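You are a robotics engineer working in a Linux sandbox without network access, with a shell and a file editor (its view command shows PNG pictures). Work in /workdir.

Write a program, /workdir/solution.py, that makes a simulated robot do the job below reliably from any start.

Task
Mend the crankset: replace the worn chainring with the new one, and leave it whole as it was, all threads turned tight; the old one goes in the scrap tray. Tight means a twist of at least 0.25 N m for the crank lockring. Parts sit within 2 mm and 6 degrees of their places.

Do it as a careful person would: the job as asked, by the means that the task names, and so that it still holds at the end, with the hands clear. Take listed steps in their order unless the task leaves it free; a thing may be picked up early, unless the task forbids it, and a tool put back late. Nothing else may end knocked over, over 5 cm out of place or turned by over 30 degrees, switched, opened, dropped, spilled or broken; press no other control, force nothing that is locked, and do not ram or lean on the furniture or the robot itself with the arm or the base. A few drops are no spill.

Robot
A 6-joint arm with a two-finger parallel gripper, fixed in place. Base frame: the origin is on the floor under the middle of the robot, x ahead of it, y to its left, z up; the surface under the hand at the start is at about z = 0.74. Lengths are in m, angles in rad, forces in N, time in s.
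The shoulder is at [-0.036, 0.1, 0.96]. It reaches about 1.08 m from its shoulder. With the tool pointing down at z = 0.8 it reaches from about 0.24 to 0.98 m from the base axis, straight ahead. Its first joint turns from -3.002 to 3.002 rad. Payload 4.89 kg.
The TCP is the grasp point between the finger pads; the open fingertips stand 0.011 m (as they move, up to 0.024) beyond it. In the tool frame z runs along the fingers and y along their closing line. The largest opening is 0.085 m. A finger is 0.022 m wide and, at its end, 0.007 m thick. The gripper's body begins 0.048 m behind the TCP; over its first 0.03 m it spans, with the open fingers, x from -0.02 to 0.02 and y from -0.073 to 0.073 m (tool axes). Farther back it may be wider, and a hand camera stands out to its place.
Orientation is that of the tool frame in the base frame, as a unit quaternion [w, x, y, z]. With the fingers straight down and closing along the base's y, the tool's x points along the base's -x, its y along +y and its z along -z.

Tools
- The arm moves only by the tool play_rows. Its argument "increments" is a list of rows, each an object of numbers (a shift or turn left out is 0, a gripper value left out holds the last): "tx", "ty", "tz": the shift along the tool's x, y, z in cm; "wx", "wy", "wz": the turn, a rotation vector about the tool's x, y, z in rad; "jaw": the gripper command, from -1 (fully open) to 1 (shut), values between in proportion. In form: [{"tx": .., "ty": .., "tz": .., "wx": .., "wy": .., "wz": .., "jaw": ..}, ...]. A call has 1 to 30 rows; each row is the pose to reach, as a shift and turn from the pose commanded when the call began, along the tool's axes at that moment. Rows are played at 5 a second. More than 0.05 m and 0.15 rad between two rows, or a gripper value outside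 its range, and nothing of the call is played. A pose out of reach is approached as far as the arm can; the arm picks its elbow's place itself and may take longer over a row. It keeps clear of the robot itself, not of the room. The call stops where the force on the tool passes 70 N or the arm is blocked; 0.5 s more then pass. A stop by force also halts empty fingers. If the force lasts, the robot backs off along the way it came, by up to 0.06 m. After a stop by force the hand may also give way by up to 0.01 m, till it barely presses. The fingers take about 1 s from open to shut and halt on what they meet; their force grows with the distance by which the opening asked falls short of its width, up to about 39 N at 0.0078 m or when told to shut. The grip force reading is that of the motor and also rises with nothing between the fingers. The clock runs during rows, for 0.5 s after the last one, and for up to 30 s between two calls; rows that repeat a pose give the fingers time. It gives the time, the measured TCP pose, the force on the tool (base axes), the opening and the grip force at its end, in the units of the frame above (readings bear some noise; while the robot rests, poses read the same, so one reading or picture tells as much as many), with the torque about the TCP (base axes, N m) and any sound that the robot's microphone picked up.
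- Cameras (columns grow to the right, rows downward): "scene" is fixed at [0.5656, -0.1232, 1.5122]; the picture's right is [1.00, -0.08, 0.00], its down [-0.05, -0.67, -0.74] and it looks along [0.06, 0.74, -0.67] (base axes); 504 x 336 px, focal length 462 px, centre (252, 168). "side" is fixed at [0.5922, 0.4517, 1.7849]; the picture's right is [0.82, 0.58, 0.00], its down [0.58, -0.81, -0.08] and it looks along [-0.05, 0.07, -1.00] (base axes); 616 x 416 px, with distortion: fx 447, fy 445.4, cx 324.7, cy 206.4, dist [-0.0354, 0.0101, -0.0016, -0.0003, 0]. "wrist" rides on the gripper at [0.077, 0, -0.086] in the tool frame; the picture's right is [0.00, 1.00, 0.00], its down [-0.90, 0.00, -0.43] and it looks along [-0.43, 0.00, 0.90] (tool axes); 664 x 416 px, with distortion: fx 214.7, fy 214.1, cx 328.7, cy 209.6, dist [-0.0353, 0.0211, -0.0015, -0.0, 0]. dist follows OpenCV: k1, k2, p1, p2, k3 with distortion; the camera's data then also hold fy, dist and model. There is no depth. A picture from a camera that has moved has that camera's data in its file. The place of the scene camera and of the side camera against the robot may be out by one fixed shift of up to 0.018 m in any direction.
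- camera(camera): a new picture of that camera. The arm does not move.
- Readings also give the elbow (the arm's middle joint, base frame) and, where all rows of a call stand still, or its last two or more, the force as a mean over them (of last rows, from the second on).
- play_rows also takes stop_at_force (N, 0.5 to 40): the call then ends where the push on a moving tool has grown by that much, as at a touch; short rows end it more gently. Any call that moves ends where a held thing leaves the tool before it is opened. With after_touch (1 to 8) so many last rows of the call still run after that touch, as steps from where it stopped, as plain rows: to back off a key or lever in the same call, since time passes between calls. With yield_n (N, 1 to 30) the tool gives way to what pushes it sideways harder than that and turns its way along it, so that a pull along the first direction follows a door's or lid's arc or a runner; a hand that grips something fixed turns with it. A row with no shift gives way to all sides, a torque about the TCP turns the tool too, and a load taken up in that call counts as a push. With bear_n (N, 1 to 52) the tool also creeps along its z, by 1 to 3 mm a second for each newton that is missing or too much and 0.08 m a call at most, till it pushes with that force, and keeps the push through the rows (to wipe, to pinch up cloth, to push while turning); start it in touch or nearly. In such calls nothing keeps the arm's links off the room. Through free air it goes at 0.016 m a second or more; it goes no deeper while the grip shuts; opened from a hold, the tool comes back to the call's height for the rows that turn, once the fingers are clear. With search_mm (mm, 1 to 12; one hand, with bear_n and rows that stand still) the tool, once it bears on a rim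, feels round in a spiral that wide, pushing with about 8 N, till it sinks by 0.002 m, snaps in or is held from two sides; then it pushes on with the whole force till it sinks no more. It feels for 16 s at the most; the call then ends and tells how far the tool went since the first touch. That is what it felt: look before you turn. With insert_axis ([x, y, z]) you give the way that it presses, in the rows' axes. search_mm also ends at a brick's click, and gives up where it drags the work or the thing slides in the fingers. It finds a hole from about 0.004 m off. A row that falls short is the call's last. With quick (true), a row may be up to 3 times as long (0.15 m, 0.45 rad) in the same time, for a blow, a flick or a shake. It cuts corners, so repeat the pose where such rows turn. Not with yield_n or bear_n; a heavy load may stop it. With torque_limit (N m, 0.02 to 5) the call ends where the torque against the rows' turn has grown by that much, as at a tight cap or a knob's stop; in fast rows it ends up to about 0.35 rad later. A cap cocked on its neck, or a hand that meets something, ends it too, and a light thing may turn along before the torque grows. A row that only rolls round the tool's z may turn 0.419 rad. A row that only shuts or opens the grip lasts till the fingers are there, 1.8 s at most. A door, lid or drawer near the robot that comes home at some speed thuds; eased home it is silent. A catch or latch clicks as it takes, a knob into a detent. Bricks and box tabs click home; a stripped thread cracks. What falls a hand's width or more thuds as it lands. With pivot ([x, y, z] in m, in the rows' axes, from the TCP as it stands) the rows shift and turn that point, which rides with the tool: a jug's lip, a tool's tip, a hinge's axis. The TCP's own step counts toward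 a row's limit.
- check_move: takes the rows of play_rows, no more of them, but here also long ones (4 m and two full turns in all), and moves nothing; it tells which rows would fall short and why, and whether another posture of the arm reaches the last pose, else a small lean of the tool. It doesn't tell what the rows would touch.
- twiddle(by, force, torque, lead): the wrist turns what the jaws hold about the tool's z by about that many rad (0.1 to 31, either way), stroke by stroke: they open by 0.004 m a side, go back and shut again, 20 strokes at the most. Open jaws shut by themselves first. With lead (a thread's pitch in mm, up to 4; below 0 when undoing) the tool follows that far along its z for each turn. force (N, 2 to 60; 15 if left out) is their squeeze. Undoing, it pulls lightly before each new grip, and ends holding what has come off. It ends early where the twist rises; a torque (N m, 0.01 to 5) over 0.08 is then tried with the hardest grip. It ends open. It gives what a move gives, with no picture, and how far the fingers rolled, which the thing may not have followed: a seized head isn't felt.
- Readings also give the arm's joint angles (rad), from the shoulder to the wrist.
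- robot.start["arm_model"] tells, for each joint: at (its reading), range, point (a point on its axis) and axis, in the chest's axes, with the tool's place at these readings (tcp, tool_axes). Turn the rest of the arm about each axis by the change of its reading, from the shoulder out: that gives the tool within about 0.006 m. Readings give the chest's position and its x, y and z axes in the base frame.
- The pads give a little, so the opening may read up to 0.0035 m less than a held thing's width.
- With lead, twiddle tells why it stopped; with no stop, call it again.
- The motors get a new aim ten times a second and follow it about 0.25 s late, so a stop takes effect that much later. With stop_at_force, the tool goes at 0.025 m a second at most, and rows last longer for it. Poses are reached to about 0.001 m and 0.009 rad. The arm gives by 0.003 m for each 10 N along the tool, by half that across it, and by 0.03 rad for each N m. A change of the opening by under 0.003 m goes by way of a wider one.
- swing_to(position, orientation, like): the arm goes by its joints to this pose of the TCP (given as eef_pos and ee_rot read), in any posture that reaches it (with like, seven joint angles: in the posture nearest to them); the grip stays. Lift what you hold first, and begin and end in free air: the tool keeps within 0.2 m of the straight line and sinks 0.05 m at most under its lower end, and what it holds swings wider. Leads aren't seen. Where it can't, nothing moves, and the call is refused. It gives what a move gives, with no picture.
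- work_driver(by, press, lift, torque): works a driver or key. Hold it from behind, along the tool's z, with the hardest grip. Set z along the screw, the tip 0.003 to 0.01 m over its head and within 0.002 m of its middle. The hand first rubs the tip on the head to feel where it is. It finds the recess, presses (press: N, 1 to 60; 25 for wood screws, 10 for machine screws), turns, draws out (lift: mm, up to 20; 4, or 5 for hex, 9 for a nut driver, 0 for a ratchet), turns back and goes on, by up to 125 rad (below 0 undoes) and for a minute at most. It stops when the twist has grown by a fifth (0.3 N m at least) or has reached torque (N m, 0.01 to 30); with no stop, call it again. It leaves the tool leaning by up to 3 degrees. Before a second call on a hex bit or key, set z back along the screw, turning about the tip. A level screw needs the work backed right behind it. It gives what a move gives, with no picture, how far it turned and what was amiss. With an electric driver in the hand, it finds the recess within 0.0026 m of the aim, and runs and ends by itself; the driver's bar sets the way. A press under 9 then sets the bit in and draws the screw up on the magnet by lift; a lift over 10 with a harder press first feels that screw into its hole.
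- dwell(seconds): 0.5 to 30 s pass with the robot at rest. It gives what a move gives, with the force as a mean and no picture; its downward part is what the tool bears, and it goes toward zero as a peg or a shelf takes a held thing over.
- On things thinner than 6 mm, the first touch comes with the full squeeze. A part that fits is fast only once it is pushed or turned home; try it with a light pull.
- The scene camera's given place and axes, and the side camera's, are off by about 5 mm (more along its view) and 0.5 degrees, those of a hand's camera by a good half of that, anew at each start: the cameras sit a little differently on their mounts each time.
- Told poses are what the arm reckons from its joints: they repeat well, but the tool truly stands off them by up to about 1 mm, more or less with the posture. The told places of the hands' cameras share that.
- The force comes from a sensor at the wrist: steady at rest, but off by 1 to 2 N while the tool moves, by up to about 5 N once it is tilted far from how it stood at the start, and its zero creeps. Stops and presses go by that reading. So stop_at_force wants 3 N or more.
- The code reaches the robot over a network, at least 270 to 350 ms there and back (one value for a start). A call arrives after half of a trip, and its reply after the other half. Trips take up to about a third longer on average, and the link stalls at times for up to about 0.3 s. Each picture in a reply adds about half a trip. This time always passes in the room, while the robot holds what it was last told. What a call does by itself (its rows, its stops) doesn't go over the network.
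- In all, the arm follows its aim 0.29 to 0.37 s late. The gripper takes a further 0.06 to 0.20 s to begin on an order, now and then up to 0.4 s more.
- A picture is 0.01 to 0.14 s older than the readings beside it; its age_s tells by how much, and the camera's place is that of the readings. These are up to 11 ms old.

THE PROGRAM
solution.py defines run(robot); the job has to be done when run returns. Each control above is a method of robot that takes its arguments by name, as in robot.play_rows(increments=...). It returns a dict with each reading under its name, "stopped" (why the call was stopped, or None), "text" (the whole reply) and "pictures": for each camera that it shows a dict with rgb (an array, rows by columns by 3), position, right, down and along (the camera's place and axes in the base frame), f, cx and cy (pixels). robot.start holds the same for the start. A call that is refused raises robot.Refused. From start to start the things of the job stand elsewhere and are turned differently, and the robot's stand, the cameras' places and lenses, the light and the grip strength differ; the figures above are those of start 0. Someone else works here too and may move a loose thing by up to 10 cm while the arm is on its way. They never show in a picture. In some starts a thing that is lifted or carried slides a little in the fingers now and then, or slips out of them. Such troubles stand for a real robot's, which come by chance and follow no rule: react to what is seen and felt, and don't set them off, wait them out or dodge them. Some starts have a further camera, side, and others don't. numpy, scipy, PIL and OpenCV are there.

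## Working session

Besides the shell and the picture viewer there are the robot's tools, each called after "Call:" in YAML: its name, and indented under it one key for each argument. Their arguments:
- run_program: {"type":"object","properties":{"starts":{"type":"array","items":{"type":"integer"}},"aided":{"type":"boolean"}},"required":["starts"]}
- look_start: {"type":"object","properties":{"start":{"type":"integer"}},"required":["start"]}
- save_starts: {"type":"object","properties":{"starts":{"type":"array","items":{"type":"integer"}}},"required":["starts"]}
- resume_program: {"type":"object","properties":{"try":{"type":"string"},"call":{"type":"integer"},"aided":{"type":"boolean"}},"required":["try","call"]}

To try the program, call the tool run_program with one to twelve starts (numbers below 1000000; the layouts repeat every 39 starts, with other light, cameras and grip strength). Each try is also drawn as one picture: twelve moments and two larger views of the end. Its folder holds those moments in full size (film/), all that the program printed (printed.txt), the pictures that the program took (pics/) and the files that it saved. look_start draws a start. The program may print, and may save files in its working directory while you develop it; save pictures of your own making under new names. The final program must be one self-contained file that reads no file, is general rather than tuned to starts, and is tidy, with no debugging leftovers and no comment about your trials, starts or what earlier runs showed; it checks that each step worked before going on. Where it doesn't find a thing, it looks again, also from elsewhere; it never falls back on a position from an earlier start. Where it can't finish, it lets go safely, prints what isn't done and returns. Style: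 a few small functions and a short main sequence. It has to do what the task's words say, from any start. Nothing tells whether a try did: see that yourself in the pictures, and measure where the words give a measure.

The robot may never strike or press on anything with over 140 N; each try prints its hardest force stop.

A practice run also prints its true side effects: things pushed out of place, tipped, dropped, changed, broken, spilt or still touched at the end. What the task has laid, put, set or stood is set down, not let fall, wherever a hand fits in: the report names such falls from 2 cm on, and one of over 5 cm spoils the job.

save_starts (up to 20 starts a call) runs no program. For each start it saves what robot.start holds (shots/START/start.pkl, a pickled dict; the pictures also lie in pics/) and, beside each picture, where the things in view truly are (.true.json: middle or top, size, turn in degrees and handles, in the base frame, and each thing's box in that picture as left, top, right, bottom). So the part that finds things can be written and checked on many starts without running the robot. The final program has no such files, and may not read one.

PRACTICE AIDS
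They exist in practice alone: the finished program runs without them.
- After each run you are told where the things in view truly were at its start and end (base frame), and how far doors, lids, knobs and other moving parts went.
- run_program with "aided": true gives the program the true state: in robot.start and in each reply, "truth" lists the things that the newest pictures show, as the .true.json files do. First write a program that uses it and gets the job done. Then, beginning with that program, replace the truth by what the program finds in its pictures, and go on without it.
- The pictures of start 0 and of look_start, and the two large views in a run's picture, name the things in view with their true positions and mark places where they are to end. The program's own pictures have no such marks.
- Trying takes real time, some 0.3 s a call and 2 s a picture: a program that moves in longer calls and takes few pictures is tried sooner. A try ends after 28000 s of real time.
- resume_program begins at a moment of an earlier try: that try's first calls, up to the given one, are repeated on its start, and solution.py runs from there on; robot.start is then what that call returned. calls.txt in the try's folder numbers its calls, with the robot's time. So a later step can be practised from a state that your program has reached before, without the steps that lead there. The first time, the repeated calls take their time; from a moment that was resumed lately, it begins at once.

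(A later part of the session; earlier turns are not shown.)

Call:
run_program:
  starts: [324,325,326,327,328,329,330,331,332,333,334,335]

```text
start 324: the program ran to its end; ended at 520 s after 318 calls; force stops 0; side effects: none; picture: runs/035_start324/film.png
truly, at the start (base frame, m): new chainring middle [0.752, 0.439, 0.789], turned -70.0 degrees; crank lockring middle [0.58, 0.693, 0.806], turned -45.0 degrees; worn chainring middle [0.58, 0.693, 0.8], turned -45.0 degrees; scrap tray top [0.431, 0.827, 0.744], turned -45.0 degrees
truly, at the end (base frame, m): new chainring middle [0.58, 0.693, 0.8], turned -45.0 degrees; crank lockring middle [0.58, 0.693, 0.806], turned -97.0 degrees; worn chainring middle [0.431, 0.827, 0.746], turned -19.0 degrees; scrap tray top [0.431, 0.827, 0.744], turned -45.0 degrees; scrap tray middle [0.431, 0.827, 0.755], turned -45.0 degrees; ring stand middle [0.752, 0.439, 0.767], turned -70.0 degrees
Setback: the crank lockring caught or slipped.
Setback: the crank lockring caught or slipped.
The lockring is tightened to 0.52 N m.
The crankset is mended.

start 325: the program ran to its end; ended at 463 s after 270 calls; force stops 0; side effects: none; picture: runs/035_start325/film.png
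truly, at the start (base frame, m): new chainring middle [0.666, 0.451, 0.789], turned -22.0 degrees; crank lockring middle [0.474, 0.728, 0.806], turned -45.0 degrees; worn chainring middle [0.474, 0.728, 0.8], turned -45.0 degrees; scrap tray top [0.325, 0.863, 0.744], turned -45.0 degrees
truly, at the end (base frame, m): new chainring middle [0.474, 0.729, 0.8], turned -45.0 degrees; crank lockring middle [0.474, 0.728, 0.806], turned -60.0 degrees; worn chainring middle [0.325, 0.862, 0.746], turned -20.0 degrees; scrap tray top [0.325, 0.863, 0.744], turned -45.0 degrees; scrap tray middle [0.325, 0.863, 0.755], turned -45.0 degrees; ring stand middle [0.666, 0.451, 0.767], turned -22.0 degrees
The lockring is tightened to 0.58 N m.
The crankset is mended.

start 326: the program ran to its end; ended at 458 s after 269 calls; force stops 0; side effects: none; picture: runs/035_start326/film.png
truly, at the start (base frame, m): new chainring middle [0.694, 0.272, 0.789], turned -10.0 degrees; crank lockring middle [0.544, 0.587, 0.806], turned -45.0 degrees; worn chainring middle [0.544, 0.587, 0.8], turned -45.0 degrees; scrap tray top [0.396, 0.721, 0.744], turned -45.0 degrees
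truly, at the end (base frame, m): new chainring middle [0.545, 0.587, 0.8], turned -45.0 degrees; crank lockring middle [0.544, 0.587, 0.806], turned -55.0 degrees; worn chainring middle [0.396, 0.72, 0.746], turned -24.0 degrees; scrap tray top [0.396, 0.721, 0.744], turned -45.0 degrees; scrap tray middle [0.396, 0.721, 0.755], turned -45.0 degrees; ring stand middle [0.694, 0.272, 0.767], turned -10.0 degrees
The lockring is tightened to 0.50 N m.
The crankset is mended.

start 327: the program ran to its end; ended at 456 s after 269 calls; force stops 0; side effects: none; picture: runs/035_start327/film.png
truly, at the start (base frame, m): new chainring middle [0.577, 0.327, 0.789], turned -27.0 degrees; crank lockring middle [0.474, 0.587, 0.806], turned -45.0 degrees; worn chainring middle [0.474, 0.587, 0.8], turned -45.0 degrees; scrap tray top [0.325, 0.721, 0.744], turned -45.0 degrees; ring stand middle [0.577, 0.327, 0.767], turned -27.0 degrees
truly, at the end (base frame, m): new chainring middle [0.474, 0.587, 0.8], turned -45.0 degrees; crank lockring middle [0.474, 0.587, 0.806], turned -70.0 degrees; worn chainring middle [0.325, 0.721, 0.746], turned -24.0 degrees; scrap tray top [0.325, 0.721, 0.744], turned -45.0 degrees; scrap tray middle [0.325, 0.721, 0.755], turned -45.0 degrees; ring stand middle [0.577, 0.327, 0.767], turned -27.0 degrees
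The lockring is tightened to 0.50 N m.
The crankset is mended.

start 328: the program ran to its end; ended at 585 s after 339 calls; force stops 0; side effects: none; picture: runs/035_start328/film.png
truly, at the start (base frame, m): new chainring middle [0.82, 0.415, 0.789], turned -58.0 degrees; crank lockring middle [0.615, 0.658, 0.806], turned -45.0 degrees; worn chainring middle [0.615, 0.658, 0.8], turned -45.0 degrees; scrap tray top [0.467, 0.792, 0.744], turned -45.0 degrees
truly, at the end (base frame, m): new chainring middle [0.615, 0.658, 0.8], turned -45.0 degrees; crank lockring middle [0.615, 0.658, 0.806], turned -61.0 degrees; worn chainring middle [0.466, 0.792, 0.746], turned -31.0 degrees; scrap tray top [0.467, 0.792, 0.744], turned -45.0 degrees; scrap tray middle [0.467, 0.792, 0.755], turned -45.0 degrees; ring stand middle [0.82, 0.415, 0.767], turned -58.0 degrees
Setback: the new chainring caught or slipped.
Setback: the new chainring caught or slipped.
Setback: the crank lockring is no longer there.
The lockring is tightened to 0.59 N m.
The crankset is mended.

start 329: the program ran to its end; ended at 447 s after 270 calls; force stops 0; side effects: none; picture: runs/035_start329/film.png
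truly, at the start (base frame, m): new chainring middle [0.702, 0.5, 0.789], turned -8.0 degrees; crank lockring middle [0.474, 0.728, 0.806], turned -45.0 degrees; worn chainring middle [0.474, 0.728, 0.8], turned -45.0 degrees; scrap tray top [0.325, 0.863, 0.744], turned -45.0 degrees; left catch middle [0.549, -0.111, 1.078], turned to 0.1 degrees (shut 0.0, open 70.0); top tool chest drawer middle [0.496, -0.213, 0.872], slid to 0.0 (shut 0.0, open 0.375); tool box middle [0.551, -0.268, 1.022], turned -135.0 degrees
truly, at the end (base frame, m): new chainring middle [0.474, 0.728, 0.8], turned -45.0 degrees; crank lockring middle [0.474, 0.728, 0.806], turned -59.0 degrees; worn chainring middle [0.325, 0.862, 0.746], turned -20.0 degrees; scrap tray top [0.325, 0.863, 0.744], turned -45.0 degrees; scrap tray middle [0.325, 0.863, 0.755], turned -45.0 degrees; ring stand middle [0.702, 0.5, 0.767], turned -8.0 degrees
truly, parts that move: left catch turns from 0 (shut) to 70 (open) degrees: 0.1 at the start, 0.1 to 0.1 on the way, 0.1 at the end; top tool chest drawer slides from 0 (shut) to 375 (open) mm: 0 at the start, 0 to 0 on the way, 0 at the end
The lockring is tightened to 0.60 N m.
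The crankset is mended.

start 330: the program ran to its end; ended at 452 s after 269 calls; force stops 0; side effects: none; picture: runs/035_start330/film.png
truly, at the start (base frame, m): new chainring middle [0.848, 0.411, 0.789], turned -68.0 degrees; crank lockring middle [0.58, 0.552, 0.806], turned -45.0 degrees; worn chainring middle [0.58, 0.552, 0.8], turned -45.0 degrees; scrap tray top [0.431, 0.686, 0.744], turned -45.0 degrees
truly, at the end (base frame, m): new chainring middle [0.58, 0.552, 0.8], turned -45.0 degrees; crank lockring middle [0.58, 0.552, 0.806], turned -56.0 degrees; worn chainring middle [0.431, 0.685, 0.746], turned -32.0 degrees; scrap tray top [0.431, 0.686, 0.744], turned -45.0 degrees; scrap tray middle [0.431, 0.686, 0.755], turned -45.0 degrees; ring stand middle [0.848, 0.411, 0.767], turned -68.0 degrees
The lockring is tightened to 0.51 N m.
The crankset is mended.

start 331: the program ran to its end; ended at 519 s after 300 calls; force stops 0; side effects: none; picture: runs/035_start331/film.png
truly, at the start (base frame, m): new chainring middle [0.712, 0.405, 0.789], turned -31.0 degrees; crank lockring middle [0.438, 0.622, 0.806], turned -45.0 degrees; worn chainring middle [0.438, 0.622, 0.8], turned -45.0 degrees; scrap tray top [0.29, 0.757, 0.744], turned -45.0 degrees; ring stand middle [0.712, 0.405, 0.767], turned -31.0 degrees
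truly, at the end (base frame, m): new chainring middle [0.439, 0.622, 0.8], turned -45.0 degrees; crank lockring middle [0.438, 0.622, 0.806], turned -4.0 degrees; worn chainring middle [0.29, 0.756, 0.746], turned -21.0 degrees; scrap tray top [0.29, 0.757, 0.744], turned -45.0 degrees; scrap tray middle [0.29, 0.757, 0.755], turned -45.0 degrees; ring stand middle [0.712, 0.405, 0.767], turned -31.0 degrees
Setback: the crank lockring caught or slipped.
The lockring is tightened to 0.45 N m.
The crankset is mended.

start 332: the program ran to its end; ended at 474 s after 284 calls; force stops 0; side effects: none; picture: runs/035_start332/film.png
truly, at the start (base frame, m): new chainring middle [0.591, 0.448, 0.789], turned -20.0 degrees; crank lockring middle [0.509, 0.693, 0.806], turned -45.0 degrees; worn chainring middle [0.509, 0.693, 0.8], turned -45.0 degrees; scrap tray top [0.361, 0.827, 0.744], turned -45.0 degrees
truly, at the end (base frame, m): new chainring middle [0.51, 0.693, 0.8], turned -45.0 degrees; crank lockring middle [0.509, 0.693, 0.806], turned -54.0 degrees; worn chainring middle [0.363, 0.823, 0.746], turned -19.0 degrees; scrap tray top [0.361, 0.827, 0.744], turned -45.0 degrees; scrap tray middle [0.361, 0.827, 0.755], turned -45.0 degrees; ring stand middle [0.591, 0.448, 0.767], turned -20.0 degrees
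The lockring is tightened to 0.49 N m.
The crankset is mended.

start 333: the program ran to its end; ended at 485 s after 293 calls; force stops 0; side effects: none; picture: runs/035_start333/film.png
truly, at the start (base frame, m): new chainring middle [0.722, 0.317, 0.789], turned -38.0 degrees; crank lockring middle [0.544, 0.587, 0.806], turned -45.0 degrees; worn chainring middle [0.544, 0.587, 0.8], turned -45.0 degrees; scrap tray top [0.396, 0.721, 0.744], turned -45.0 degrees
truly, at the end (base frame, m): new chainring middle [0.545, 0.587, 0.8], turned -45.0 degrees; crank lockring middle [0.544, 0.587, 0.806], turned -73.0 degrees; worn chainring middle [0.396, 0.72, 0.746], turned -28.0 degrees; scrap tray top [0.396, 0.721, 0.744], turned -45.0 degrees; scrap tray middle [0.396, 0.721, 0.755], turned -45.0 degrees; ring stand middle [0.722, 0.317, 0.767], turned -38.0 degrees
Setback: the crank lockring is no longer there.
The lockring is tightened to 0.54 N m.
The crankset is mended.

start 334: the program ran to its end; ended at 474 s after 279 calls; force stops 0; side effects: none; picture: runs/035_start334/film.png
truly, at the start (base frame, m): new chainring middle [0.896, 0.46, 0.789], turned -75.0 degrees; crank lockring middle [0.615, 0.658, 0.806], turned -45.0 degrees; worn chainring middle [0.615, 0.658, 0.8], turned -45.0 degrees; scrap tray top [0.467, 0.792, 0.744], turned -45.0 degrees
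truly, at the end (base frame, m): new chainring middle [0.615, 0.658, 0.8], turned -45.0 degrees; crank lockring middle [0.615, 0.658, 0.806], turned -55.0 degrees; worn chainring middle [0.467, 0.793, 0.746], turned -30.0 degrees; scrap tray top [0.467, 0.792, 0.744], turned -45.0 degrees; scrap tray middle [0.467, 0.792, 0.755], turned -45.0 degrees; ring stand middle [0.896, 0.46, 0.767], turned -75.0 degrees
The lockring is tightened to 0.56 N m.
The crankset is mended.

start 335: the program ran to its end; ended at 459 s after 269 calls; force stops 0; side effects: none; picture: runs/035_start335/film.png
truly, at the start (base frame, m): new chainring middle [0.651, 0.429, 0.789], turned -51.0 degrees; crank lockring middle [0.473, 0.658, 0.806], turned -45.0 degrees; worn chainring middle [0.473, 0.658, 0.8], turned -45.0 degrees; scrap tray top [0.325, 0.792, 0.744], turned -45.0 degrees; tool box lid middle [0.55, -0.338, 1.118], turned to -0.0 degrees (shut 0.0, open 105.0); top tool chest drawer middle [0.496, -0.283, 0.872], slid to 0.0 (shut 0.0, open 0.375)
truly, at the end (base frame, m): new chainring middle [0.473, 0.658, 0.8], turned -45.0 degrees; crank lockring middle [0.473, 0.658, 0.806], turned -57.0 degrees; worn chainring middle [0.325, 0.791, 0.746], turned -22.0 degrees; scrap tray top [0.325, 0.792, 0.744], turned -45.0 degrees; scrap tray middle [0.325, 0.792, 0.755], turned -45.0 degrees; ring stand middle [0.651, 0.429, 0.767], turned -51.0 degrees
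truly, parts that move: tool box lid turns from 0 (shut) to 105 (open) degrees: -0 at the start, -0 to -0 on the way, -0 at the end; top tool chest drawer slides from 0 (shut) to 375 (open) mm: 0 at the start, 0 to 0 on the way, 0 at the end
The lockring is tightened to 0.52 N m.
The crankset is mended.
```

Call:
run_program:
  starts: [336,337,338]

```text
start 336: the program ran to its end; ended at 486 s after 296 calls; force stops 0; side effects: none; picture: runs/036_start336/film.png
truly, at the start (base frame, m): new chainring middle [0.688, 0.416, 0.789], turned -17.0 degrees; crank lockring middle [0.544, 0.728, 0.806], turned -45.0 degrees; worn chainring middle [0.544, 0.728, 0.8], turned -45.0 degrees; scrap tray top [0.396, 0.863, 0.744], turned -45.0 degrees
truly, at the end (base frame, m): new chainring middle [0.545, 0.728, 0.8], turned -45.0 degrees; crank lockring middle [0.544, 0.728, 0.806], turned -61.0 degrees; worn chainring middle [0.397, 0.863, 0.746], turned -25.0 degrees; scrap tray top [0.396, 0.863, 0.744], turned -45.0 degrees; scrap tray middle [0.396, 0.863, 0.755], turned -45.0 degrees; ring stand middle [0.688, 0.416, 0.767], turned -17.0 degrees
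Setback: the crank lockring is no longer there.
The lockring is tightened to 0.58 N m.
The crankset is mended.

start 337: the program ran to its end; ended at 499 s after 296 calls; force stops 0; side effects: none; picture: runs/036_start337/film.png
truly, at the start (base frame, m): new chainring middle [0.658, 0.264, 0.789], turned -37.0 degrees; crank lockring middle [0.509, 0.552, 0.806], turned -45.0 degrees; worn chainring middle [0.509, 0.552, 0.8], turned -45.0 degrees; scrap tray top [0.36, 0.686, 0.744], turned -45.0 degrees; ring stand middle [0.658, 0.264, 0.767], turned -37.0 degrees
truly, at the end (base frame, m): new chainring middle [0.509, 0.552, 0.8], turned -45.0 degrees; crank lockring middle [0.509, 0.552, 0.806], turned -60.0 degrees; worn chainring middle [0.36, 0.686, 0.746], turned -28.0 degrees; scrap tray top [0.36, 0.686, 0.744], turned -45.0 degrees; scrap tray middle [0.36, 0.686, 0.755], turned -45.0 degrees; ring stand middle [0.658, 0.264, 0.767], turned -37.0 degrees
Setback: the crank lockring is no longer there.
The lockring is tightened to 0.45 N m.
The crankset is mended.

start 338: the program ran to its end; ended at 448 s after 270 calls; force stops 0; side effects: none; picture: runs/036_start338/film.png
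truly, at the start (base frame, m): new chainring middle [0.552, 0.491, 0.789], turned -37.0 degrees; crank lockring middle [0.473, 0.729, 0.806], turned -45.0 degrees; worn chainring middle [0.473, 0.729, 0.8], turned -45.0 degrees; scrap tray top [0.325, 0.863, 0.744], turned -45.0 degrees; ring stand middle [0.552, 0.491, 0.767], turned -37.0 degrees
truly, at the end (base frame, m): new chainring middle [0.474, 0.729, 0.8], turned -45.0 degrees; crank lockring middle [0.473, 0.729, 0.806], turned -61.0 degrees; worn chainring middle [0.325, 0.862, 0.746], turned -20.0 degrees; scrap tray top [0.325, 0.863, 0.744], turned -45.0 degrees; scrap tray middle [0.325, 0.863, 0.755], turned -45.0 degrees; ring stand middle [0.552, 0.491, 0.767], turned -37.0 degrees
The lockring is tightened to 0.59 N m.
The crankset is mended.
```

View /workdir/runs/035_start324/film.png

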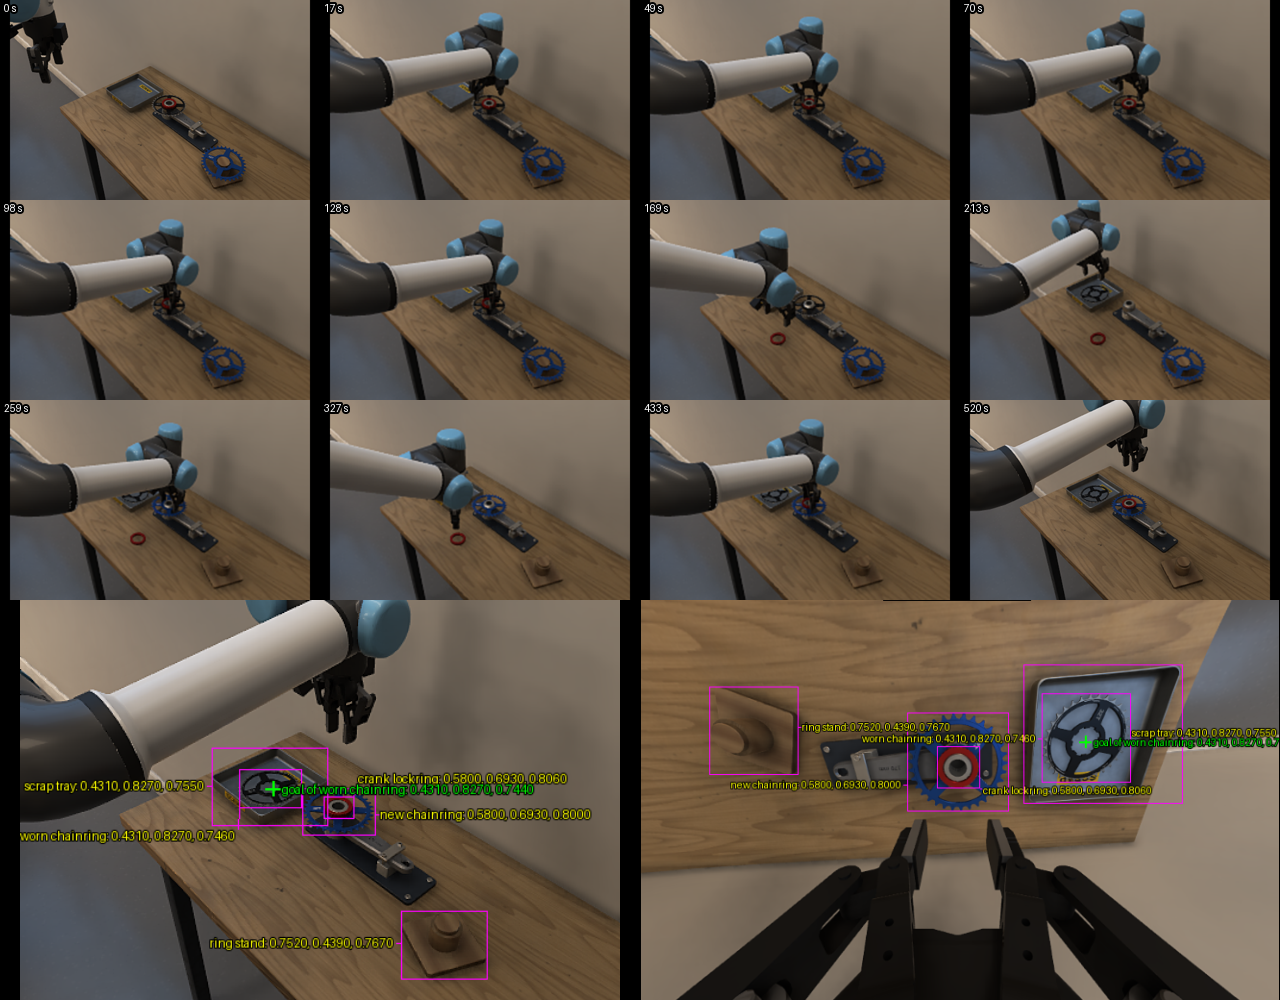

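View /workdir/runs/035_start331/film.png

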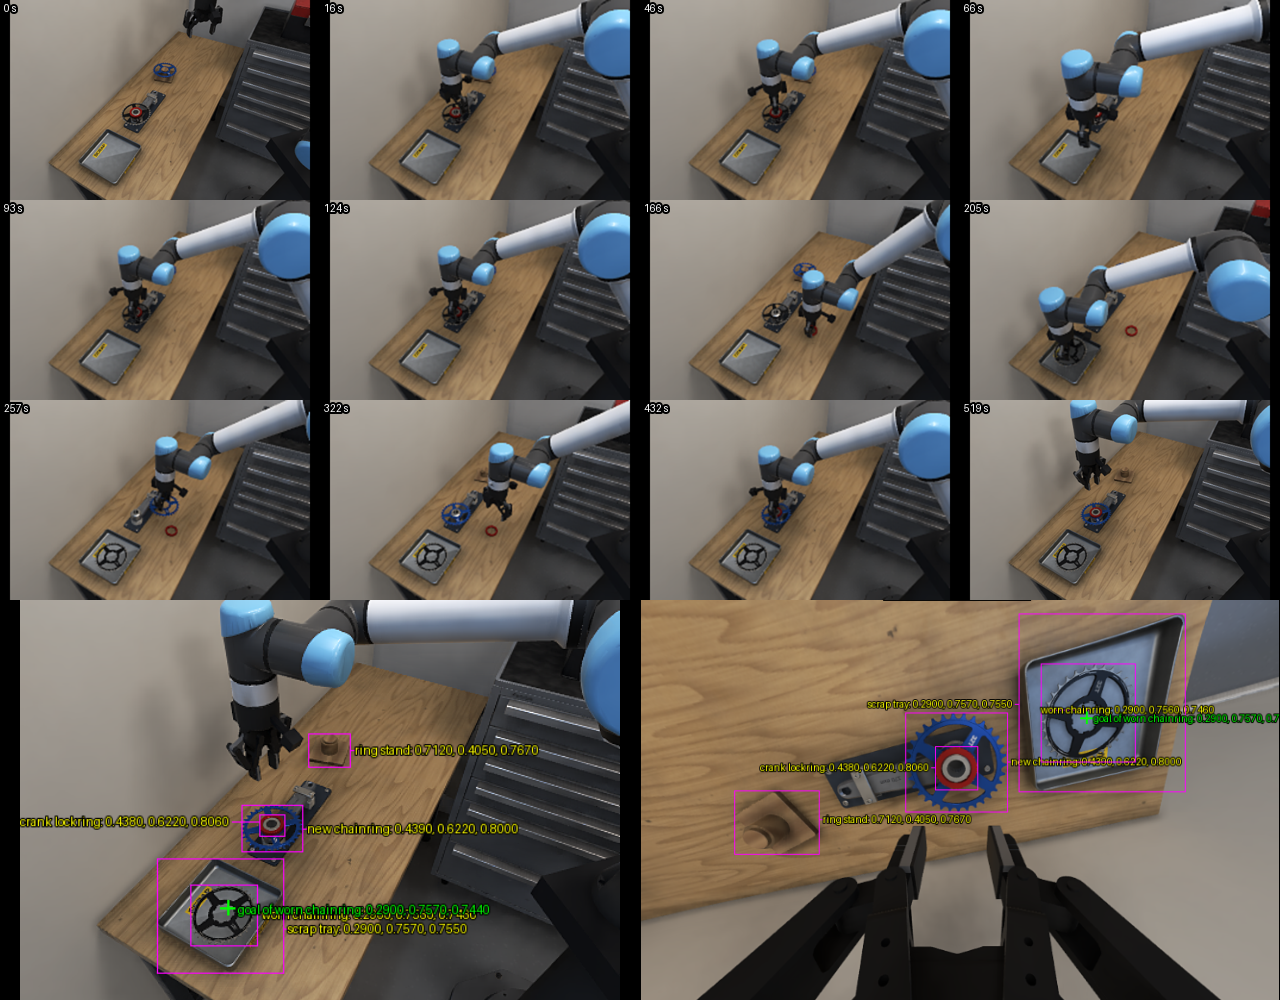

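```bash
cd /workdir && ls -d runs/03[3-6]_start* | wc -l
echo mended: $(grep -l "The crankset is mended" runs/03[3-6]_start*/printed.txt | wc -l)
echo "--- slips"; grep -c "caught or slipped" runs/03[3-6]_start*/printed.txt | grep -v ":0"
echo "--- moved"; grep -c "no longer there" runs/03[3-6]_start*/printed.txt | grep -v ":0"
echo "--- all messages"; cat runs/03[3-6]_start*/printed.txt | grep -v tightened | sort | uniq -c
echo "--- torque range"; cat runs/03[3-6]_start*/printed.txt | grep -o "to [0-9.]* N m" | sort | sed -n '1p;$p'
cmp solution.py dev/solution_v033.py && echo unchanged
```

```text
39
mended: 39
--- slips
runs/033_start306/printed.txt:1
runs/035_start324/printed.txt:2
runs/035_start328/printed.txt:2
runs/035_start331/printed.txt:1
--- moved
runs/033_start300/printed.txt:1
runs/033_start303/printed.txt:1
runs/033_start304/printed.txt:1
runs/033_start309/printed.txt:1
runs/034_start322/printed.txt:1
runs/035_start328/printed.txt:1
runs/035_start333/printed.txt:1
runs/036_start336/printed.txt:1
runs/036_start337/printed.txt:1
--- all messages
      4 Setback: the crank lockring caught or slipped.
      9 Setback: the crank lockring is no longer there.
      2 Setback: the hand was stopped or lost its load.
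      2 Setback: the new chainring caught or slipped.
      1 Setback: the new chainring is not in the fingers.
     39 The crankset is mended.
--- torque range
to 0.42 N m
to 0.68 N m
unchanged
```

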